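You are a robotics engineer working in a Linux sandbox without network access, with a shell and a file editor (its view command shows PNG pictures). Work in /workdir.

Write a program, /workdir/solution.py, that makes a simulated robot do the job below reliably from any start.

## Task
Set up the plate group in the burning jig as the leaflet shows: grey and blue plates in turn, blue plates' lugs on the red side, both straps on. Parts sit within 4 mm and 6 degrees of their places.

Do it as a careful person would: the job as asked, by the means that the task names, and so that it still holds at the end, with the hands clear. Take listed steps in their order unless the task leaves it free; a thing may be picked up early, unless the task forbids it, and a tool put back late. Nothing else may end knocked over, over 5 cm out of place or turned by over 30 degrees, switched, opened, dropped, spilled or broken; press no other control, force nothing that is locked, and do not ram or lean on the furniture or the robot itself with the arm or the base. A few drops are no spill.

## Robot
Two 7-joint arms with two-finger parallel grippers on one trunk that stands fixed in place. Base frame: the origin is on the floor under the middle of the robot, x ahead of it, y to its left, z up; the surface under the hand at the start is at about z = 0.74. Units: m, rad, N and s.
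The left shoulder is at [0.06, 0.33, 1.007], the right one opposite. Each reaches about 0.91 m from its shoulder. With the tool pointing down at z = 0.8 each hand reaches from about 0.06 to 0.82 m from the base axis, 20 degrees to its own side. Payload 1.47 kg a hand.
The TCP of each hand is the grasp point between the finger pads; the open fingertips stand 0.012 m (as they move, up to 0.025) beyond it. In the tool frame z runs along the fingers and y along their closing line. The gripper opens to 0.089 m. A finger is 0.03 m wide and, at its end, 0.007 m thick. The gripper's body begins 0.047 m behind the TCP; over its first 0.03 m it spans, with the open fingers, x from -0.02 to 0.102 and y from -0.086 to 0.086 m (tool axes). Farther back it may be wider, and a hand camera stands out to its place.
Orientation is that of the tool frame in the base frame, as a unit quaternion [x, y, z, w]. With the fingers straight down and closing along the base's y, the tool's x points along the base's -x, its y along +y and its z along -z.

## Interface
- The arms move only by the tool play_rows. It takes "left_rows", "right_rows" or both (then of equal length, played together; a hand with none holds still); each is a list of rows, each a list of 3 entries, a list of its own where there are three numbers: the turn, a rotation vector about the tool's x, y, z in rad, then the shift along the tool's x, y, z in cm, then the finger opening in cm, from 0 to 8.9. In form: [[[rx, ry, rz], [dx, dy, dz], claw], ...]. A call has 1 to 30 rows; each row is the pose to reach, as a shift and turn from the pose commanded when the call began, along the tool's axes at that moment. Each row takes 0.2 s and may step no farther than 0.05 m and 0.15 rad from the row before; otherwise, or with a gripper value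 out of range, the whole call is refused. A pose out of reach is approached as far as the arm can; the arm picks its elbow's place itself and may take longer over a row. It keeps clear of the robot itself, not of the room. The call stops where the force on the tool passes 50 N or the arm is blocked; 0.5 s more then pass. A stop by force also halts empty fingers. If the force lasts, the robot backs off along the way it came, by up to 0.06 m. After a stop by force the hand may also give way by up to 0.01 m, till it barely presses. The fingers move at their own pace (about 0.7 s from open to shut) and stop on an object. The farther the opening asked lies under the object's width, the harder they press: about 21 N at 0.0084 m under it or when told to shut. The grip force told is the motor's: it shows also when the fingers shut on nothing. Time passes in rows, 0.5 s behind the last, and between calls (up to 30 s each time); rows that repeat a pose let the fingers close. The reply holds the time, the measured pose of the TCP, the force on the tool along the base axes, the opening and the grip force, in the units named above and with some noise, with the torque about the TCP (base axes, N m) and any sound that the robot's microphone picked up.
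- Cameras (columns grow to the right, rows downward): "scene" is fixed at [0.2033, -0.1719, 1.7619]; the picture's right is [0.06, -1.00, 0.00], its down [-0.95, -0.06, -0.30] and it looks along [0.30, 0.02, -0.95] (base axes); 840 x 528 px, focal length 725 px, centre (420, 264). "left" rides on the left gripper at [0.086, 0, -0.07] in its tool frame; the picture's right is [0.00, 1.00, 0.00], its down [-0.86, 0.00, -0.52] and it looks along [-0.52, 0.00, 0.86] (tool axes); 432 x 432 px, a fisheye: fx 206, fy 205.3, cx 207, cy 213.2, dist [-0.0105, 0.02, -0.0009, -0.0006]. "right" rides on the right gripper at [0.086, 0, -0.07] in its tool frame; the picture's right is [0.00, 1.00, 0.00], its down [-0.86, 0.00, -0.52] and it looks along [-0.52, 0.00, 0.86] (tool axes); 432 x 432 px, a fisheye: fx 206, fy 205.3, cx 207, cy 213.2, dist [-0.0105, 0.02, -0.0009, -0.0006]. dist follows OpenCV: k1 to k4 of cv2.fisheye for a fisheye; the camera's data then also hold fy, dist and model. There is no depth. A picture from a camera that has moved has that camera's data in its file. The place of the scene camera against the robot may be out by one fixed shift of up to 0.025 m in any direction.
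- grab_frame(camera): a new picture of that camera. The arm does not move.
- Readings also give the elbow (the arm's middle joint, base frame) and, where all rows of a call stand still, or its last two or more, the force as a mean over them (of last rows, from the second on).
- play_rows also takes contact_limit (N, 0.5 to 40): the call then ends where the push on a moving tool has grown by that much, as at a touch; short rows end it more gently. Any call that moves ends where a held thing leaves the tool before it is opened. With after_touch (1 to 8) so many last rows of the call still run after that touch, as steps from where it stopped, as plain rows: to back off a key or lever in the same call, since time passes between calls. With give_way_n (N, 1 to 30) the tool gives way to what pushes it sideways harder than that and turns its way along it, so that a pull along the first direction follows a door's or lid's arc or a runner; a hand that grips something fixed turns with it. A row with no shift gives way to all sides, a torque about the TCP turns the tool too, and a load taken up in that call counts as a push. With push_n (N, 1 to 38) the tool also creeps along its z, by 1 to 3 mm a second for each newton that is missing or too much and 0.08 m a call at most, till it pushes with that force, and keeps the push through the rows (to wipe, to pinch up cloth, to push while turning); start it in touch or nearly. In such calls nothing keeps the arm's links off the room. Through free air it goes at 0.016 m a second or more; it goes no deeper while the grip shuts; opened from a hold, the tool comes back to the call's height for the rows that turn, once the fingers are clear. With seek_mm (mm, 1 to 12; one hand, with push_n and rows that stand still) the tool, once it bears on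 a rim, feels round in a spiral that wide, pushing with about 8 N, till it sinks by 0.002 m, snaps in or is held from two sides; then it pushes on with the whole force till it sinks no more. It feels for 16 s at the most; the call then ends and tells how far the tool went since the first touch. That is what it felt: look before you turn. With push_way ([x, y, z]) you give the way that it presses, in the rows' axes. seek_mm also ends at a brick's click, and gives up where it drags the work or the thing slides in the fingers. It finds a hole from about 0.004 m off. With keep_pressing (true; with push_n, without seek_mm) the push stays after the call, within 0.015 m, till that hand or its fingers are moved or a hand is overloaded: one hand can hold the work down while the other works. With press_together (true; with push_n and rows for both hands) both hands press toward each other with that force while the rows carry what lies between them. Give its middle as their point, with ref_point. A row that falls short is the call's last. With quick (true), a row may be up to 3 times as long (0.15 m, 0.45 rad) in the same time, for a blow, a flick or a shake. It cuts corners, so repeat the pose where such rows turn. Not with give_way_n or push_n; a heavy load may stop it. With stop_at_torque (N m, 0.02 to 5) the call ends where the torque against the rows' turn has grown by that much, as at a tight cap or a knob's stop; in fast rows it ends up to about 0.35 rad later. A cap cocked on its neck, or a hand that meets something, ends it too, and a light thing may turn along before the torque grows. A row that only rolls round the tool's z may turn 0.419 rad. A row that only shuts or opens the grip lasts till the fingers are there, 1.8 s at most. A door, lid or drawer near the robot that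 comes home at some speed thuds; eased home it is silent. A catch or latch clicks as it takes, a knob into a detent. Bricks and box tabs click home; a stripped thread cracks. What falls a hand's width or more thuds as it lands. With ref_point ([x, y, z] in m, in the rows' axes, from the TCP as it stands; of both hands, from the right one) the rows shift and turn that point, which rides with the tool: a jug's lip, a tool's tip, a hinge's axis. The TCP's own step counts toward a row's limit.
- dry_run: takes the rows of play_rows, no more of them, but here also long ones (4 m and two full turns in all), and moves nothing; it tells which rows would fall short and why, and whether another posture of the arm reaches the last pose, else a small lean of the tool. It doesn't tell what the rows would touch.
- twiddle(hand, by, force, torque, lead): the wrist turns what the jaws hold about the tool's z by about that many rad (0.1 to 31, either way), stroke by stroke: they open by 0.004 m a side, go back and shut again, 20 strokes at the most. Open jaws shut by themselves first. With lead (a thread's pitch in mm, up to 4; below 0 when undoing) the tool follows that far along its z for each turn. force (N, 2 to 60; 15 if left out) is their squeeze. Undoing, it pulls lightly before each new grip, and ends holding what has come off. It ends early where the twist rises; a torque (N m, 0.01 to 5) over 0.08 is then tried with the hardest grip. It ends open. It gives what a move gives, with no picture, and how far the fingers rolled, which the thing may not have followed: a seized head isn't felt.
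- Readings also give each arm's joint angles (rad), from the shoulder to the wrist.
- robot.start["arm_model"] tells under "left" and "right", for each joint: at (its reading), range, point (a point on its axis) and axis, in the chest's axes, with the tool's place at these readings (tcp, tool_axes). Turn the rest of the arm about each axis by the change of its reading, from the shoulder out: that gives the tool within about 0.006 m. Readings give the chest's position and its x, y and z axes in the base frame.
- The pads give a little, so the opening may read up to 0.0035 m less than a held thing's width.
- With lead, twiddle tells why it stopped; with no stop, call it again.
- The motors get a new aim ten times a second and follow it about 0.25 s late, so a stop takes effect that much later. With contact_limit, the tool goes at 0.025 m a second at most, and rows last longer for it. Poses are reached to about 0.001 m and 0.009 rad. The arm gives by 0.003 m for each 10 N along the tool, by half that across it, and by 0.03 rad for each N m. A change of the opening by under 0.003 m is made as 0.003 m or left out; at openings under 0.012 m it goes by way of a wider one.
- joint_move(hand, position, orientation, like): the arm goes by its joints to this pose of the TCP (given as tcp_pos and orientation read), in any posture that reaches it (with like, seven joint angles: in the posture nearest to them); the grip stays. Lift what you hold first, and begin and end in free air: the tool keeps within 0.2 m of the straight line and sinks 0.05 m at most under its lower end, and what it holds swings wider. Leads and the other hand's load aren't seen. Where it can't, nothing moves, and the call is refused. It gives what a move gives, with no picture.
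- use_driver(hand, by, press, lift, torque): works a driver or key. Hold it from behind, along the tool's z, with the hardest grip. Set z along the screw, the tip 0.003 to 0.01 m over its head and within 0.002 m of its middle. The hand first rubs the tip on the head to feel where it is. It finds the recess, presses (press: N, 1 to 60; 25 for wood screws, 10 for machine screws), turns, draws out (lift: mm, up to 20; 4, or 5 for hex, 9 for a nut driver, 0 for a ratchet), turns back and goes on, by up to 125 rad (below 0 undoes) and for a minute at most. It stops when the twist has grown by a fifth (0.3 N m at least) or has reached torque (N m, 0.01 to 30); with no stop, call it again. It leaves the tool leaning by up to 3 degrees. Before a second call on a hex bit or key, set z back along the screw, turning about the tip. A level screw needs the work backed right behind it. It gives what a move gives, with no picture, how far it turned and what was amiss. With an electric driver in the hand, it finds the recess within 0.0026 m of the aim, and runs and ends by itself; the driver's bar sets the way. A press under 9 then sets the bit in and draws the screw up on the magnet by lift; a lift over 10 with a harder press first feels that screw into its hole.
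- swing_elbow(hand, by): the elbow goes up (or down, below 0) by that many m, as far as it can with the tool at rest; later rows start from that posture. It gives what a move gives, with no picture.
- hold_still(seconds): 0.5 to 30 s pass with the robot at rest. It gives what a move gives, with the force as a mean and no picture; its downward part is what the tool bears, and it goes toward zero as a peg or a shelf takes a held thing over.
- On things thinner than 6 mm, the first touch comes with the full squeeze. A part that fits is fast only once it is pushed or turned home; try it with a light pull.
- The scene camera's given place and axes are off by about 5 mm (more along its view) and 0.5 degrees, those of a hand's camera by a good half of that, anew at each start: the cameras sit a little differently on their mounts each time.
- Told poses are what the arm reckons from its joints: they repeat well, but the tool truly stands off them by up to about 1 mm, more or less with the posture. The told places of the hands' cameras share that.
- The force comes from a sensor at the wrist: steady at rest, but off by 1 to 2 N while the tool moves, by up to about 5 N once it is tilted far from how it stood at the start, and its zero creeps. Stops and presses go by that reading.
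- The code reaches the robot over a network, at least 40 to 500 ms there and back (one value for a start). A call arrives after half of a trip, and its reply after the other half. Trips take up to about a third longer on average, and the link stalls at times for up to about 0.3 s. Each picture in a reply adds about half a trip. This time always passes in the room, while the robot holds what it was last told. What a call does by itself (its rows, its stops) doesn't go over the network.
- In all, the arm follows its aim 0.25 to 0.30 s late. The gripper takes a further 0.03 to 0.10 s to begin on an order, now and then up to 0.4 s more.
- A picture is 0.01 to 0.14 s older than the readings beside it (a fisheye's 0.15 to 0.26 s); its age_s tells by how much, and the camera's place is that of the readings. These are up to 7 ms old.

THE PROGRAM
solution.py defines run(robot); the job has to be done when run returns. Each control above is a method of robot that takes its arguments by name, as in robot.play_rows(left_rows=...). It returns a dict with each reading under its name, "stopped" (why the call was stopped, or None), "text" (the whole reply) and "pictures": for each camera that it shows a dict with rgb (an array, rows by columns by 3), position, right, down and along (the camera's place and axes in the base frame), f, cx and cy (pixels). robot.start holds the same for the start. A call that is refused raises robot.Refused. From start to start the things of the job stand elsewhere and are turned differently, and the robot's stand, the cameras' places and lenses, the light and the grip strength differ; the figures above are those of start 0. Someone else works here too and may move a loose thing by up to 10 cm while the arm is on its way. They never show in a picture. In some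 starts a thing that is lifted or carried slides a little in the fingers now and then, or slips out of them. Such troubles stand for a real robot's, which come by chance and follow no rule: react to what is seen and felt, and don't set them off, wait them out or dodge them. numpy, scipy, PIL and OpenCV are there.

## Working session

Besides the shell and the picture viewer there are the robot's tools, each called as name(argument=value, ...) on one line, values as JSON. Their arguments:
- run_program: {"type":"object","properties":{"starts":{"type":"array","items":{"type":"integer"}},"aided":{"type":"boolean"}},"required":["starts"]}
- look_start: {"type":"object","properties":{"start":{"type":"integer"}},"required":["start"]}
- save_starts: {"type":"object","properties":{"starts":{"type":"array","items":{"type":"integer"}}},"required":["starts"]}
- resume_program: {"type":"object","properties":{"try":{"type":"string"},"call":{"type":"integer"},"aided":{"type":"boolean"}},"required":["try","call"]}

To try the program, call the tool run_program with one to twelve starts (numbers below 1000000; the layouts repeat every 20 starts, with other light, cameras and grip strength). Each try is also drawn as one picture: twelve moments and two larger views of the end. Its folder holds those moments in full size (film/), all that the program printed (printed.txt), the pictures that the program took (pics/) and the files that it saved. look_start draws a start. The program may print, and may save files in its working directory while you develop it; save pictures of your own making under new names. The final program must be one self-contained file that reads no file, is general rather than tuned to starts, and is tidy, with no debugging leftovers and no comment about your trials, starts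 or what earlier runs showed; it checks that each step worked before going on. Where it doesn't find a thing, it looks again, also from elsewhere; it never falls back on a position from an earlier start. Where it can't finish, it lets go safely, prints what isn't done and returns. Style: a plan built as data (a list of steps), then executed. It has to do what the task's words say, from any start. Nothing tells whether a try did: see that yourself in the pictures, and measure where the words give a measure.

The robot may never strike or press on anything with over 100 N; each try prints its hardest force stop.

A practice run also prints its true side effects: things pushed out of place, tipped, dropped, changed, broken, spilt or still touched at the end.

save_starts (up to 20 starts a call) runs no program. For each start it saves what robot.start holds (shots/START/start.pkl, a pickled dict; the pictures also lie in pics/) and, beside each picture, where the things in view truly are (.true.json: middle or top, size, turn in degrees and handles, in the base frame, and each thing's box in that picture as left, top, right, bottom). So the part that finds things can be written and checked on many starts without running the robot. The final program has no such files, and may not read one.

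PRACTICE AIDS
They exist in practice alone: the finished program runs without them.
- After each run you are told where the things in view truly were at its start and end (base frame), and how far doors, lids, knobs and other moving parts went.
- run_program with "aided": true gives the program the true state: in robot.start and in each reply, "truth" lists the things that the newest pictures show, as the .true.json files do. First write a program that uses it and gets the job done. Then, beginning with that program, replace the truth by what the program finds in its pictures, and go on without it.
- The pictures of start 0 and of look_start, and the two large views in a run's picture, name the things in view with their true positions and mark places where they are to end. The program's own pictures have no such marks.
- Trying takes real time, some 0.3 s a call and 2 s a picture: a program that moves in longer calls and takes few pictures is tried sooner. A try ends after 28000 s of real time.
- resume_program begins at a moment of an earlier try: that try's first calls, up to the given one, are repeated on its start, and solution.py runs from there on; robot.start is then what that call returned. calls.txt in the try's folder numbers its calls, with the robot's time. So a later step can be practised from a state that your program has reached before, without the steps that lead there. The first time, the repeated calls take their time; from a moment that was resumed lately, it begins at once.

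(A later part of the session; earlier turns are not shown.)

View /workdir/runs/002_start1/pics/000_scene.png

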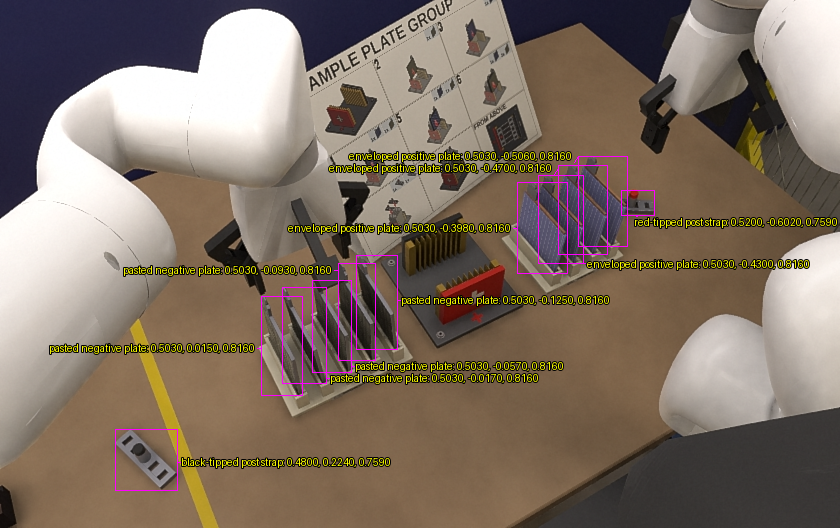

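View /workdir/shots/0/pics/000_scene.png

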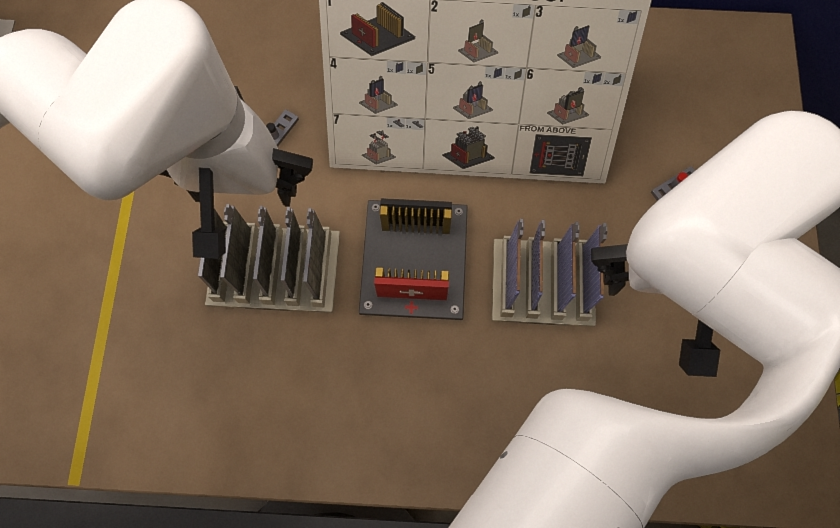

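```bash
cd /workdir; cat > /tmp/tab.py <<'E'
import json,pickle,numpy as np
from PIL import Image
ims=[]
for s in range(20):
    d=pickle.load(open(f'shots/{s}/start.pkl','rb'))
    seen={}
    for c in ['scene','left','right']:
        for t in json.load(open(f'shots/{s}/pics/000_{c}.true.json'))['things']:
            seen[(t['name'],tuple(t['centre']))]=t
    print('---',s,d['left_tcp_pos'],d['right_tcp_pos'],d['pictures']['scene']['position'],d['pictures']['scene']['f'],d['chest position'], d['pictures']['left']['f'],d['pictures']['right']['f'])
    for k,t in sorted(seen.items()):
        print('  ',t['name'][:12],t['centre'],t['size'],t['yaw'],t['tilt'],t['foot_top_z'],{a:b for a,b in t.items() if a not in('name','centre','size','yaw','tilt','foot_top_z','box')})
    ims.append(d['pictures']['scene']['rgb'])
for j in range(0,20,4):
    Image.fromarray(np.vstack([np.hstack(ims[j:j+2]),np.hstack(ims[j+2:j+4])])).save(f'pics/sheet{j}.png')
E
python3 /tmp/tab.py
```

```text
--- 0 [0.506, 0.0229, 1.0338] [0.4146, -0.4166, 1.0675] [ 0.2033 -0.1719  1.7619] 725.3 [0.0001, -0.0001, 1.0069] 206.0 206.0
   black-tipped [0.715, 0.068, 0.759] [0.093, 0.025, 0.038] -30.0 0 [0.74, 0.778] {}
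   enveloped po [0.503, -0.406, 0.816] [0.1, 0.005, 0.136] 0.0 2 [0.748, 0.884] {}
   enveloped po [0.503, -0.37, 0.816] [0.1, 0.005, 0.136] 0.0 2 [0.748, 0.884] {}
   enveloped po [0.503, -0.33, 0.816] [0.1, 0.005, 0.136] 0.0 2 [0.748, 0.884] {}
   enveloped po [0.503, -0.298, 0.816] [0.1, 0.005, 0.136] 0.0 2 [0.748, 0.884] {}
   leaflet [0.762, -0.234, 0.873] [0.42, 0.193, 0.265] -91.0 0 [0.74, 1.005] {}
   pasted negat [0.503, -0.025, 0.816] [0.1, 0.005, 0.136] 0.0 2 [0.748, 0.884] {}
   pasted negat [0.503, 0.007, 0.816] [0.1, 0.005, 0.136] 0.0 2 [0.748, 0.884] {}
   pasted negat [0.503, 0.043, 0.816] [0.1, 0.005, 0.136] 0.0 2 [0.748, 0.884] {}
   pasted negat [0.503, 0.083, 0.816] [0.1, 0.005, 0.136] 0.0 2 [0.748, 0.884] {}
   pasted negat [0.503, 0.115, 0.816] [0.1, 0.005, 0.136] 0.0 2 [0.748, 0.884] {}
   red-tipped p [0.666, -0.55, 0.759] [0.075, 0.025, 0.038] 125.0 0 [0.74, 0.778] {}
--- 1 [0.4624, -0.0217, 1.0235] [0.4029, -0.4979, 1.0515] [-0.0222  0.0978  1.625 ] 712.9 [0.0, 0.0, 1.007] 206.0 206.0
   black-tipped [0.48, 0.224, 0.759] [0.093, 0.025, 0.038] -159.0 0 [0.74, 0.778] {}
   enveloped po [0.503, -0.506, 0.816] [0.1, 0.005, 0.136] 0.0 2 [0.748, 0.884] {}
   enveloped po [0.503, -0.47, 0.816] [0.1, 0.005, 0.136] 0.0 2 [0.748, 0.884] {}
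   enveloped po [0.503, -0.43, 0.816] [0.1, 0.005, 0.136] 0.0 2 [0.748, 0.884] {}
   enveloped po [0.503, -0.398, 0.816] [0.1, 0.005, 0.136] 0.0 2 [0.748, 0.884] {}
   pasted negat [0.503, -0.125, 0.816] [0.1, 0.005, 0.136] 0.0 2 [0.748, 0.884] {}
   pasted negat [0.503, -0.093, 0.816] [0.1, 0.005, 0.136] 0.0 2 [0.748, 0.884] {}
   pasted negat [0.503, -0.057, 0.816] [0.1, 0.005, 0.136] 0.0 2 [0.748, 0.884] {}
   pasted negat [0.503, -0.017, 0.816] [0.1, 0.005, 0.136] 0.0 2 [0.748, 0.884] {}
   pasted negat [0.503, 0.015, 0.816] [0.1, 0.005, 0.136] 0.0 2 [0.748, 0.884] {}
   red-tipped p [0.52, -0.602, 0.759] [0.075, 0.025, 0.038] 57.0 0 [0.74, 0.778] {}
--- 2 [0.4628, 0.0074, 1.1171] [0.2516, -0.6827, 1.0398] [ 0.1259 -0.6346  1.7168] 725.3 [0.0001, 0.0001, 1.0071] 206.0 206.0
   black-tipped [0.558, 0.176, 0.759] [0.093, 0.025, 0.038] -129.0 0 [0.74, 0.778] {}
   enveloped po [0.603, -0.456, 0.816] [0.1, 0.005, 0.136] 0.0 2 [0.748, 0.884] {}
   enveloped po [0.603, -0.42, 0.816] [0.1, 0.005, 0.136] 0.0 2 [0.748, 0.884] {}
   enveloped po [0.603, -0.38, 0.816] [0.1, 0.005, 0.136] 0.0 2 [0.748, 0.884] {}
   enveloped po [0.603, -0.348, 0.816] [0.1, 0.005, 0.136] 0.0 2 [0.748, 0.884] {}
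   pasted negat [0.603, -0.075, 0.816] [0.1, 0.005, 0.136] 0.0 2 [0.748, 0.884] {}
   pasted negat [0.603, -0.043, 0.816] [0.1, 0.005, 0.136] 0.0 2 [0.748, 0.884] {}
   pasted negat [0.603, -0.007, 0.816] [0.1, 0.005, 0.136] 0.0 2 [0.748, 0.884] {}
   pasted negat [0.603, 0.033, 0.816] [0.1, 0.005, 0.136] 0.0 2 [0.748, 0.884] {}
   pasted negat [0.603, 0.065, 0.816] [0.1, 0.005, 0.136] 0.0 2 [0.748, 0.884] {}
   red-tipped p [0.719, -0.46, 0.759] [0.075, 0.025, 0.038] 86.0 0 [0.74, 0.778] {}
--- 3 [0.3887, 0.0501, 1.063] [0.3968, -0.2888, 1.0681] [0.4306 0.6054 1.4222] 549.0 [0.0, -0.0001, 1.007] 206.0 206.0
   black-tipped [0.542, 0.227, 0.759] [0.093, 0.025, 0.038] 109.0 0 [0.74, 0.778] {}
   enveloped po [0.503, -0.406, 0.816] [0.1, 0.005, 0.136] 0.0 2 [0.748, 0.884] {}
   enveloped po [0.503, -0.37, 0.816] [0.1, 0.005, 0.136] 0.0 2 [0.748, 0.884] {}
   enveloped po [0.503, -0.33, 0.816] [0.1, 0.005, 0.136] 0.0 2 [0.748, 0.884] {}
   enveloped po [0.503, -0.298, 0.816] [0.1, 0.005, 0.136] 0.0 2 [0.748, 0.884] {}
   pasted negat [0.503, -0.025, 0.816] [0.1, 0.005, 0.136] 0.0 2 [0.748, 0.884] {}
   pasted negat [0.503, 0.007, 0.816] [0.1, 0.005, 0.136] 0.0 2 [0.748, 0.884] {}
   pasted negat [0.503, 0.043, 0.816] [0.1, 0.005, 0.136] 0.0 2 [0.748, 0.884] {}
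   pasted negat [0.503, 0.083, 0.816] [0.1, 0.005, 0.136] 0.0 2 [0.748, 0.884] {}
   pasted negat [0.503, 0.115, 0.816] [0.1, 0.005, 0.136] 0.0 2 [0.748, 0.884] {}
   red-tipped p [0.652, -0.428, 0.759] [0.075, 0.025, 0.038] -157.0 0 [0.74, 0.778] {}
--- 4 [0.4623, 0.0052, 1.1184] [0.4181, -0.3319, 1.0779] [ 0.1521 -0.033   2.0787] 725.3 [-0.0001, 0.0, 1.007] 206.0 206.0
   black-tipped [0.525, 0.217, 0.759] [0.093, 0.025, 0.038] 139.0 0 [0.74, 0.778] {}
   enveloped po [0.503, -0.406, 0.816] [0.1, 0.005, 0.136] 0.0 2 [0.748, 0.884] {}
   enveloped po [0.503, -0.37, 0.816] [0.1, 0.005, 0.136] 0.0 2 [0.748, 0.884] {}
   enveloped po [0.503, -0.33, 0.816] [0.1, 0.005, 0.136] 0.0 2 [0.748, 0.884] {}
   enveloped po [0.503, -0.298, 0.816] [0.1, 0.005, 0.136] 0.0 2 [0.748, 0.884] {}
   pasted negat [0.503, -0.025, 0.816] [0.1, 0.005, 0.136] 0.0 2 [0.748, 0.884] {}
   pasted negat [0.503, 0.007, 0.816] [0.1, 0.005, 0.136] 0.0 2 [0.748, 0.884] {}
   pasted negat [0.503, 0.043, 0.816] [0.1, 0.005, 0.136] 0.0 2 [0.748, 0.884] {}
   pasted negat [0.503, 0.083, 0.816] [0.1, 0.005, 0.136] 0.0 2 [0.748, 0.884] {}
   pasted negat [0.503, 0.115, 0.816] [0.1, 0.005, 0.136] 0.0 2 [0.748, 0.884] {}
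   red-tipped p [0.661, -0.402, 0.759] [0.075, 0.025, 0.038] -179.0 0 [0.74, 0.778] {}
--- 5 [0.3903, 0.0378, 1.0802] [0.2691, -0.6718, 1.0394] [ 0.3249 -0.1504  1.8753] 725.3 [0.0002, -0.0, 1.0068] 206.0 206.0
   black-tipped [0.633, 0.196, 0.759] [0.093, 0.025, 0.038] -51.0 0 [0.74, 0.778] {}
   enveloped po [0.553, -0.406, 0.816] [0.1, 0.005, 0.136] 0.0 2 [0.748, 0.884] {}
   enveloped po [0.553, -0.37, 0.816] [0.1, 0.005, 0.136] 0.0 2 [0.748, 0.884] {}
   enveloped po [0.553, -0.33, 0.816] [0.1, 0.005, 0.136] 0.0 2 [0.748, 0.884] {}
   enveloped po [0.553, -0.298, 0.816] [0.1, 0.005, 0.136] 0.0 2 [0.748, 0.884] {}
   pasted negat [0.553, -0.025, 0.816] [0.1, 0.005, 0.136] 0.0 2 [0.748, 0.884] {}
   pasted negat [0.553, 0.007, 0.816] [0.1, 0.005, 0.136] 0.0 2 [0.748, 0.884] {}
   pasted negat [0.553, 0.043, 0.816] [0.1, 0.005, 0.136] 0.0 2 [0.748, 0.884] {}
   pasted negat [0.553, 0.083, 0.816] [0.1, 0.005, 0.136] 0.0 2 [0.748, 0.884] {}
   pasted negat [0.553, 0.115, 0.816] [0.1, 0.005, 0.136] 0.0 2 [0.748, 0.884] {}
   red-tipped p [0.685, -0.422, 0.759] [0.075, 0.025, 0.038] -165.0 0 [0.74, 0.778] {}
--- 6 [0.4625, 0.0164, 1.0265] [0.4372, -0.4683, 1.0103] [ 0.4565 -0.8667  1.448 ] 555.5 [0.0, -0.0, 1.0071] 206.0 206.0
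   black-tipped [0.515, 0.271, 0.759] [0.093, 0.025, 0.038] 155.0 0 [0.74, 0.778] {}
   enveloped po [0.503, -0.456, 0.816] [0.1, 0.005, 0.136] 0.0 2 [0.748, 0.884] {}
   enveloped po [0.503, -0.42, 0.816] [0.1, 0.005, 0.136] 0.0 2 [0.748, 0.884] {}
   enveloped po [0.503, -0.38, 0.816] [0.1, 0.005, 0.136] 0.0 2 [0.748, 0.884] {}
   enveloped po [0.503, -0.348, 0.816] [0.1, 0.005, 0.136] 0.0 2 [0.748, 0.884] {}
   pasted negat [0.503, -0.075, 0.816] [0.1, 0.005, 0.136] 0.0 2 [0.748, 0.884] {}
   pasted negat [0.503, -0.043, 0.816] [0.1, 0.005, 0.136] 0.0 2 [0.748, 0.884] {}
   pasted negat [0.503, -0.007, 0.816] [0.1, 0.005, 0.136] 0.0 2 [0.748, 0.884] {}
   pasted negat [0.503, 0.033, 0.816] [0.1, 0.005, 0.136] 0.0 2 [0.748, 0.884] {}
   pasted negat [0.503, 0.065, 0.816] [0.1, 0.005, 0.136] 0.0 2 [0.748, 0.884] {}
   red-tipped p [0.546, -0.537, 0.759] [0.075, 0.025, 0.038] -34.0 0 [0.74, 0.778] {}
--- 7 [0.4623, 0.0197, 1.0875] [0.3804, -0.313, 1.076] [ 0.2566 -0.1274  1.7553] 716.5 [-0.0, 0.0, 1.0071] 206.0 206.0
   black-tipped [0.324, 0.09, 0.759] [0.093, 0.025, 0.038] -115.0 0 [0.74, 0.778] {}
   enveloped po [0.503, -0.406, 0.816] [0.1, 0.005, 0.136] 0.0 2 [0.748, 0.884] {}
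   enveloped po [0.503, -0.37, 0.816] [0.1, 0.005, 0.136] 0.0 2 [0.748, 0.884] {}
   enveloped po [0.503, -0.33, 0.816] [0.1, 0.005, 0.136] 0.0 2 [0.748, 0.884] {}
   enveloped po [0.503, -0.298, 0.816] [0.1, 0.005, 0.136] 0.0 2 [0.748, 0.884] {}
   pasted negat [0.503, -0.025, 0.816] [0.1, 0.005, 0.136] 0.0 2 [0.748, 0.884] {}
   pasted negat [0.503, 0.007, 0.816] [0.1, 0.005, 0.136] 0.0 2 [0.748, 0.884] {}
   pasted negat [0.503, 0.043, 0.816] [0.1, 0.005, 0.136] 0.0 2 [0.748, 0.884] {}
   pasted negat [0.503, 0.083, 0.816] [0.1, 0.005, 0.136] 0.0 2 [0.748, 0.884] {}
   pasted negat [0.503, 0.115, 0.816] [0.1, 0.005, 0.136] 0.0 2 [0.748, 0.884] {}
   red-tipped p [0.521, -0.473, 0.759] [0.075, 0.025, 0.038] 165.0 0 [0.74, 0.778] {}
--- 8 [0.4628, 0.0125, 1.0935] [0.4065, -0.4746, 1.1001] [ 0.2367 -0.0695  1.7016] 551.9 [-0.0003, 0.0, 1.0069] 206.0 206.0
   black-tipped [0.371, -0.049, 0.759] [0.093, 0.025, 0.038] 35.0 0 [0.74, 0.778] {}
   enveloped po [0.503, -0.506, 0.816] [0.1, 0.005, 0.136] 0.0 2 [0.748, 0.884] {}
   enveloped po [0.503, -0.47, 0.816] [0.1, 0.005, 0.136] 0.0 2 [0.748, 0.884] {}
   enveloped po [0.503, -0.43, 0.816] [0.1, 0.005, 0.136] 0.0 2 [0.748, 0.884] {}
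   enveloped po [0.503, -0.398, 0.816] [0.1, 0.005, 0.136] 0.0 2 [0.748, 0.884] {}
   pasted negat [0.503, -0.125, 0.816] [0.1, 0.005, 0.136] 0.0 2 [0.748, 0.884] {}
   pasted negat [0.503, -0.093, 0.816] [0.1, 0.005, 0.136] 0.0 2 [0.748, 0.884] {}
   pasted negat [0.503, -0.057, 0.816] [0.1, 0.005, 0.136] 0.0 2 [0.748, 0.884] {}
   pasted negat [0.503, -0.017, 0.816] [0.1, 0.005, 0.136] 0.0 2 [0.748, 0.884] {}
   pasted negat [0.503, 0.015, 0.816] [0.1, 0.005, 0.136] 0.0 2 [0.748, 0.884] {}
   red-tipped p [0.646, -0.484, 0.759] [0.075, 0.025, 0.038] 76.0 0 [0.74, 0.778] {}
--- 9 [0.4597, -0.0542, 0.9903] [0.4303, -0.4745, 1.0845] [ 0.3325 -0.039   1.7988] 539.4 [0.0, -0.0001, 1.0072] 206.0 206.0
   black-tipped [0.416, 0.156, 0.759] [0.093, 0.025, 0.038] -162.0 0 [0.74, 0.778] {}
   enveloped po [0.553, -0.506, 0.816] [0.1, 0.005, 0.136] 0.0 2 [0.748, 0.884] {}
   enveloped po [0.553, -0.47, 0.816] [0.1, 0.005, 0.136] 0.0 2 [0.748, 0.884] {}
   enveloped po [0.553, -0.43, 0.816] [0.1, 0.005, 0.136] 0.0 2 [0.748, 0.884] {}
   enveloped po [0.553, -0.398, 0.816] [0.1, 0.005, 0.136] 0.0 2 [0.748, 0.884] {}
   pasted negat [0.553, -0.125, 0.816] [0.1, 0.005, 0.136] 0.0 2 [0.748, 0.884] {}
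   pasted negat [0.553, -0.093, 0.816] [0.1, 0.005, 0.136] 0.0 2 [0.748, 0.884] {}
   pasted negat [0.553, -0.057, 0.816] [0.1, 0.005, 0.136] 0.0 2 [0.748, 0.884] {}
   pasted negat [0.553, -0.017, 0.816] [0.1, 0.005, 0.136] 0.0 2 [0.748, 0.884] {}
   pasted negat [0.553, 0.015, 0.816] [0.1, 0.005, 0.136] 0.0 2 [0.748, 0.884] {}
   red-tipped p [0.587, -0.653, 0.759] [0.075, 0.025, 0.038] 120.0 0 [0.74, 0.778] {}
--- 10 [0.3864, -0.0638, 1.11] [0.3664, -0.5254, 1.0854] [ 0.3349 -0.3155  1.7582] 725.3 [-0.0001, -0.0, 1.007] 206.0 206.0
   black-tipped [0.566, 0.071, 0.759] [0.093, 0.025, 0.038] 150.0 0 [0.74, 0.778] {}
   enveloped po [0.603, -0.556, 0.816] [0.1, 0.005, 0.136] 0.0 2 [0.748, 0.884] {}
   enveloped po [0.603, -0.52, 0.816] [0.1, 0.005, 0.136] 0.0 2 [0.748, 0.884] {}
   enveloped po [0.603, -0.48, 0.816] [0.1, 0.005, 0.136] 0.0 2 [0.748, 0.884] {}
   enveloped po [0.603, -0.448, 0.816] [0.1, 0.005, 0.136] 0.0 2 [0.748, 0.884] {}
   pasted negat [0.603, -0.175, 0.816] [0.1, 0.005, 0.136] 0.0 2 [0.748, 0.884] {}
   pasted negat [0.603, -0.143, 0.816] [0.1, 0.005, 0.136] 0.0 2 [0.748, 0.884] {}
   pasted negat [0.603, -0.107, 0.816] [0.1, 0.005, 0.136] 0.0 2 [0.748, 0.884] {}
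   pasted negat [0.603, -0.067, 0.816] [0.1, 0.005, 0.136] 0.0 2 [0.748, 0.884] {}
   pasted negat [0.603, -0.035, 0.816] [0.1, 0.005, 0.136] 0.0 2 [0.748, 0.884] {}
   red-tipped p [0.467, -0.602, 0.759] [0.075, 0.025, 0.038] 102.0 0 [0.74, 0.778] {}
--- 11 [0.3897, -0.0409, 1.062] [0.3649, -0.5198, 1.0969] [ 0.4507 -0.9475  1.4649] 522.5 [-0.0001, -0.0002, 1.007] 206.0 206.0
   black-tipped [0.505, 0.048, 0.759] [0.093, 0.025, 0.038] 173.0 0 [0.74, 0.778] {}
   enveloped po [0.503, -0.556, 0.816] [0.1, 0.005, 0.136] 0.0 2 [0.748, 0.884] {}
   enveloped po [0.503, -0.52, 0.816] [0.1, 0.005, 0.136] 0.0 2 [0.748, 0.884] {}
   enveloped po [0.503, -0.48, 0.816] [0.1, 0.005, 0.136] 0.0 2 [0.748, 0.884] {}
   enveloped po [0.503, -0.448, 0.816] [0.1, 0.005, 0.136] 0.0 2 [0.748, 0.884] {}
   pasted negat [0.503, -0.175, 0.816] [0.1, 0.005, 0.136] 0.0 2 [0.748, 0.884] {}
   pasted negat [0.503, -0.143, 0.816] [0.1, 0.005, 0.136] 0.0 2 [0.748, 0.884] {}
   pasted negat [0.503, -0.107, 0.816] [0.1, 0.005, 0.136] 0.0 2 [0.748, 0.884] {}
   pasted negat [0.503, -0.067, 0.816] [0.1, 0.005, 0.136] 0.0 2 [0.748, 0.884] {}
   pasted negat [0.503, -0.035, 0.816] [0.1, 0.005, 0.136] 0.0 2 [0.748, 0.884] {}
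   red-tipped p [0.522, -0.634, 0.759] [0.075, 0.025, 0.038] 87.0 0 [0.74, 0.778] {}
--- 12 [0.462, 0.0297, 1.0124] [0.4752, -0.4298, 1.0134] [0.3891 0.0297 1.7781] 545.7 [-0.0001, -0.0001, 1.007] 206.0 206.0
   black-tipped [0.516, 0.15, 0.759] [0.093, 0.025, 0.038] -115.0 0 [0.74, 0.778] {}
   enveloped po [0.603, -0.506, 0.816] [0.1, 0.005, 0.136] 0.0 2 [0.748, 0.884] {}
   enveloped po [0.603, -0.47, 0.816] [0.1, 0.005, 0.136] 0.0 2 [0.748, 0.884] {}
   enveloped po [0.603, -0.43, 0.816] [0.1, 0.005, 0.136] 0.0 2 [0.748, 0.884] {}
   enveloped po [0.603, -0.398, 0.816] [0.1, 0.005, 0.136] 0.0 2 [0.748, 0.884] {}
   pasted negat [0.603, -0.125, 0.816] [0.1, 0.005, 0.136] 0.0 2 [0.748, 0.884] {}
   pasted negat [0.603, -0.093, 0.816] [0.1, 0.005, 0.136] 0.0 2 [0.748, 0.884] {}
   pasted negat [0.603, -0.057, 0.816] [0.1, 0.005, 0.136] 0.0 2 [0.748, 0.884] {}
   pasted negat [0.603, -0.017, 0.816] [0.1, 0.005, 0.136] 0.0 2 [0.748, 0.884] {}
   pasted negat [0.603, 0.015, 0.816] [0.1, 0.005, 0.136] 0.0 2 [0.748, 0.884] {}
   red-tipped p [0.739, -0.608, 0.759] [0.075, 0.025, 0.038] -105.0 0 [0.74, 0.778] {}
--- 13 [0.463, 0.0039, 1.1197] [0.3636, -0.2858, 1.1181] [ 0.2541 -0.1056  1.7826] 725.3 [0.0001, -0.0001, 1.0069] 206.0 206.0
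   black-tipped [0.403, 0.204, 0.759] [0.093, 0.025, 0.038] -53.0 0 [0.74, 0.778] {}
   enveloped po [0.503, -0.406, 0.816] [0.1, 0.005, 0.136] 0.0 2 [0.748, 0.884] {}
   enveloped po [0.503, -0.37, 0.816] [0.1, 0.005, 0.136] 0.0 2 [0.748, 0.884] {}
   enveloped po [0.503, -0.33, 0.816] [0.1, 0.005, 0.136] 0.0 2 [0.748, 0.884] {}
   enveloped po [0.503, -0.298, 0.816] [0.1, 0.005, 0.136] 0.0 2 [0.748, 0.884] {}
   pasted negat [0.503, -0.025, 0.816] [0.1, 0.005, 0.136] 0.0 2 [0.748, 0.884] {}
   pasted negat [0.503, 0.007, 0.816] [0.1, 0.005, 0.136] 0.0 2 [0.748, 0.884] {}
   pasted negat [0.503, 0.043, 0.816] [0.1, 0.005, 0.136] 0.0 2 [0.748, 0.884] {}
   pasted negat [0.503, 0.083, 0.816] [0.1, 0.005, 0.136] 0.0 2 [0.748, 0.884] {}
   pasted negat [0.503, 0.115, 0.816] [0.1, 0.005, 0.136] 0.0 2 [0.748, 0.884] {}
   red-tipped p [0.486, -0.542, 0.759] [0.075, 0.025, 0.038] 35.0 0 [0.74, 0.778] {}
--- 14 [0.4591, 0.058, 0.9897] [0.4118, -0.433, 1.0483] [ 0.351  -0.5978  1.6636] 565.2 [-0.0001, -0.0001, 1.0069] 206.0 206.0
   black-tipped [0.576, 0.268, 0.759] [0.093, 0.025, 0.038] 47.0 0 [0.74, 0.778] {}
   enveloped po [0.503, -0.406, 0.816] [0.1, 0.005, 0.136] 0.0 2 [0.748, 0.884] {}
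   enveloped po [0.503, -0.37, 0.816] [0.1, 0.005, 0.136] 0.0 2 [0.748, 0.884] {}
   enveloped po [0.503, -0.33, 0.816] [0.1, 0.005, 0.136] 0.0 2 [0.748, 0.884] {}
   enveloped po [0.503, -0.298, 0.816] [0.1, 0.005, 0.136] 0.0 2 [0.748, 0.884] {}
   leaflet [0.772, -0.099, 0.873] [0.42, 0.193, 0.265] -79.0 0 [0.74, 1.005] {}
   pasted negat [0.503, -0.025, 0.816] [0.1, 0.005, 0.136] 0.0 2 [0.748, 0.884] {}
   pasted negat [0.503, 0.007, 0.816] [0.1, 0.005, 0.136] 0.0 2 [0.748, 0.884] {}
   pasted negat [0.503, 0.043, 0.816] [0.1, 0.005, 0.136] 0.0 2 [0.748, 0.884] {}
   pasted negat [0.503, 0.083, 0.816] [0.1, 0.005, 0.136] 0.0 2 [0.748, 0.884] {}
   pasted negat [0.503, 0.115, 0.816] [0.1, 0.005, 0.136] 0.0 2 [0.748, 0.884] {}
   red-tipped p [0.437, -0.47, 0.759] [0.075, 0.025, 0.038] 116.0 0 [0.74, 0.778] {}
--- 15 [0.4538, 0.0911, 1.0511] [0.3922, -0.2451, 1.0454] [ 0.3286 -0.3588  1.7964] 589.4 [0.0, -0.0, 1.0072] 206.0 206.0
   black-tipped [0.655, 0.251, 0.759] [0.093, 0.025, 0.038] -53.0 0 [0.74, 0.778] {}
   enveloped po [0.503, -0.356, 0.816] [0.1, 0.005, 0.136] 0.0 2 [0.748, 0.884] {}
   enveloped po [0.503, -0.32, 0.816] [0.1, 0.005, 0.136] 0.0 2 [0.748, 0.884] {}
   enveloped po [0.503, -0.28, 0.816] [0.1, 0.005, 0.136] 0.0 2 [0.748, 0.884] {}
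   enveloped po [0.503, -0.248, 0.816] [0.1, 0.005, 0.136] 0.0 2 [0.748, 0.884] {}
   pasted negat [0.503, 0.025, 0.816] [0.1, 0.005, 0.136] 0.0 2 [0.748, 0.884] {}
   pasted negat [0.503, 0.057, 0.816] [0.1, 0.005, 0.136] 0.0 2 [0.748, 0.884] {}
   pasted negat [0.503, 0.093, 0.816] [0.1, 0.005, 0.136] 0.0 2 [0.748, 0.884] {}
   pasted negat [0.503, 0.133, 0.816] [0.1, 0.005, 0.136] 0.0 2 [0.748, 0.884] {}
   pasted negat [0.503, 0.165, 0.816] [0.1, 0.005, 0.136] 0.0 2 [0.748, 0.884] {}
   red-tipped p [0.538, -0.513, 0.759] [0.075, 0.025, 0.038] -172.0 0 [0.74, 0.778] {}
--- 16 [0.4437, 0.4448, 1.1048] [0.317, -0.4446, 1.0186] [ 0.3261 -0.6735  1.7509] 589.9 [0.0001, 0.0001, 1.0071] 206.0 206.0
   black-tipped [0.683, 0.067, 0.759] [0.093, 0.025, 0.038] 163.0 0 [0.74, 0.778] {}
   burnt insert [0.55, 0.4, 0.76] [0.032, 0.046, 0.04] -90.0 0 [0.74, 0.78] {}
   enveloped po [0.553, -0.506, 0.816] [0.1, 0.005, 0.136] 0.0 2 [0.748, 0.884] {}
   enveloped po [0.553, -0.47, 0.816] [0.1, 0.005, 0.136] 0.0 2 [0.748, 0.884] {}
   enveloped po [0.553, -0.43, 0.816] [0.1, 0.005, 0.136] 0.0 2 [0.748, 0.884] {}
   enveloped po [0.553, -0.398, 0.816] [0.1, 0.005, 0.136] 0.0 2 [0.748, 0.884] {}
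   insert [0.544, 0.555, 0.78] [0.032, 0.046, 0.04] -90.0 0 [0.76, 0.8] {}
   insert [0.544, 0.63, 0.78] [0.032, 0.046, 0.04] -90.0 0 [0.76, 0.8] {}
   insert [0.606, 0.555, 0.78] [0.032, 0.046, 0.04] 90.0 0 [0.76, 0.8] {}
   insert [0.606, 0.63, 0.78] [0.032, 0.046, 0.04] 90.0 0 [0.76, 0.8] {}
   pasted negat [0.553, -0.125, 0.816] [0.1, 0.005, 0.136] 0.0 2 [0.748, 0.884] {}
   pasted negat [0.553, -0.093, 0.816] [0.1, 0.005, 0.136] 0.0 2 [0.748, 0.884] {}
   pasted negat [0.553, -0.057, 0.816] [0.1, 0.005, 0.136] 0.0 2 [0.748, 0.884] {}
   pasted negat [0.553, -0.017, 0.816] [0.1, 0.005, 0.136] 0.0 2 [0.748, 0.884] {}
   pasted negat [0.553, 0.015, 0.816] [0.1, 0.005, 0.136] 0.0 2 [0.748, 0.884] {}
   red-tipped p [0.548, -0.627, 0.759] [0.075, 0.025, 0.038] -87.0 0 [0.74, 0.778] {}
--- 17 [0.5526, 0.0332, 1.016] [0.4294, -0.4754, 1.0433] [ 0.1926 -0.1673  1.7663] 725.3 [0.0, 0.0001, 1.0071] 206.0 206.0
   black-tipped [0.461, 0.205, 0.759] [0.093, 0.025, 0.038] -71.0 0 [0.74, 0.778] {}
   enveloped po [0.553, -0.456, 0.816] [0.1, 0.005, 0.136] 0.0 2 [0.748, 0.884] {}
   enveloped po [0.553, -0.42, 0.816] [0.1, 0.005, 0.136] 0.0 2 [0.748, 0.884] {}
   enveloped po [0.553, -0.38, 0.816] [0.1, 0.005, 0.136] 0.0 2 [0.748, 0.884] {}
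   enveloped po [0.553, -0.348, 0.816] [0.1, 0.005, 0.136] 0.0 2 [0.748, 0.884] {}
   pasted negat [0.553, -0.075, 0.816] [0.1, 0.005, 0.136] 0.0 2 [0.748, 0.884] {}
   pasted negat [0.553, -0.043, 0.816] [0.1, 0.005, 0.136] 0.0 2 [0.748, 0.884] {}
   pasted negat [0.553, -0.007, 0.816] [0.1, 0.005, 0.136] 0.0 2 [0.748, 0.884] {}
   pasted negat [0.553, 0.033, 0.816] [0.1, 0.005, 0.136] 0.0 2 [0.748, 0.884] {}
   pasted negat [0.553, 0.065, 0.816] [0.1, 0.005, 0.136] 0.0 2 [0.748, 0.884] {}
   red-tipped p [0.427, -0.544, 0.759] [0.075, 0.025, 0.038] -79.0 0 [0.74, 0.778] {}
--- 18 [0.4591, 0.0596, 0.9902] [0.4652, -0.4509, 1.0169] [ 0.3408 -0.3253  1.8105] 651.1 [-0.0001, -0.0001, 1.0069] 206.0 206.0
   black-tipped [0.547, 0.262, 0.759] [0.093, 0.025, 0.038] 132.0 0 [0.74, 0.778] {}
   enveloped po [0.553, -0.406, 0.816] [0.1, 0.005, 0.136] 0.0 2 [0.748, 0.884] {}
   enveloped po [0.553, -0.37, 0.816] [0.1, 0.005, 0.136] 0.0 2 [0.748, 0.884] {}
   enveloped po [0.553, -0.33, 0.816] [0.1, 0.005, 0.136] 0.0 2 [0.748, 0.884] {}
   enveloped po [0.553, -0.298, 0.816] [0.1, 0.005, 0.136] 0.0 2 [0.748, 0.884] {}
   pasted negat [0.553, -0.025, 0.816] [0.1, 0.005, 0.136] 0.0 2 [0.748, 0.884] {}
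   pasted negat [0.553, 0.007, 0.816] [0.1, 0.005, 0.136] 0.0 2 [0.748, 0.884] {}
   pasted negat [0.553, 0.043, 0.816] [0.1, 0.005, 0.136] 0.0 2 [0.748, 0.884] {}
   pasted negat [0.553, 0.083, 0.816] [0.1, 0.005, 0.136] 0.0 2 [0.748, 0.884] {}
   pasted negat [0.553, 0.115, 0.816] [0.1, 0.005, 0.136] 0.0 2 [0.748, 0.884] {}
   red-tipped p [0.649, -0.558, 0.759] [0.075, 0.025, 0.038] -134.0 0 [0.74, 0.778] {}
--- 19 [0.458, -0.0654, 1.0237] [0.3624, -0.4517, 1.1202] [-0.1561 -1.0726  1.5576] 725.3 [-0.0, 0.0, 1.0071] 206.0 206.0
   black-tipped [0.649, 0.144, 0.759] [0.093, 0.025, 0.038] -106.0 0 [0.74, 0.778] {}
   enveloped po [0.553, -0.506, 0.816] [0.1, 0.005, 0.136] 0.0 2 [0.748, 0.884] {}
   enveloped po [0.553, -0.47, 0.816] [0.1, 0.005, 0.136] 0.0 2 [0.748, 0.884] {}
   enveloped po [0.553, -0.43, 0.816] [0.1, 0.005, 0.136] 0.0 2 [0.748, 0.884] {}
   enveloped po [0.553, -0.398, 0.816] [0.1, 0.005, 0.136] 0.0 2 [0.748, 0.884] {}
   pasted negat [0.553, -0.125, 0.816] [0.1, 0.005, 0.136] 0.0 2 [0.748, 0.884] {}
   pasted negat [0.553, -0.093, 0.816] [0.1, 0.005, 0.136] 0.0 2 [0.748, 0.884] {}
   pasted negat [0.553, -0.057, 0.816] [0.1, 0.005, 0.136] 0.0 2 [0.748, 0.884] {}
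   pasted negat [0.553, -0.017, 0.816] [0.1, 0.005, 0.136] 0.0 2 [0.748, 0.884] {}
   pasted negat [0.553, 0.015, 0.816] [0.1, 0.005, 0.136] 0.0 2 [0.748, 0.884] {}
   red-tipped p [0.496, -0.608, 0.759] [0.075, 0.025, 0.038] -131.0 0 [0.74, 0.778] {}
```

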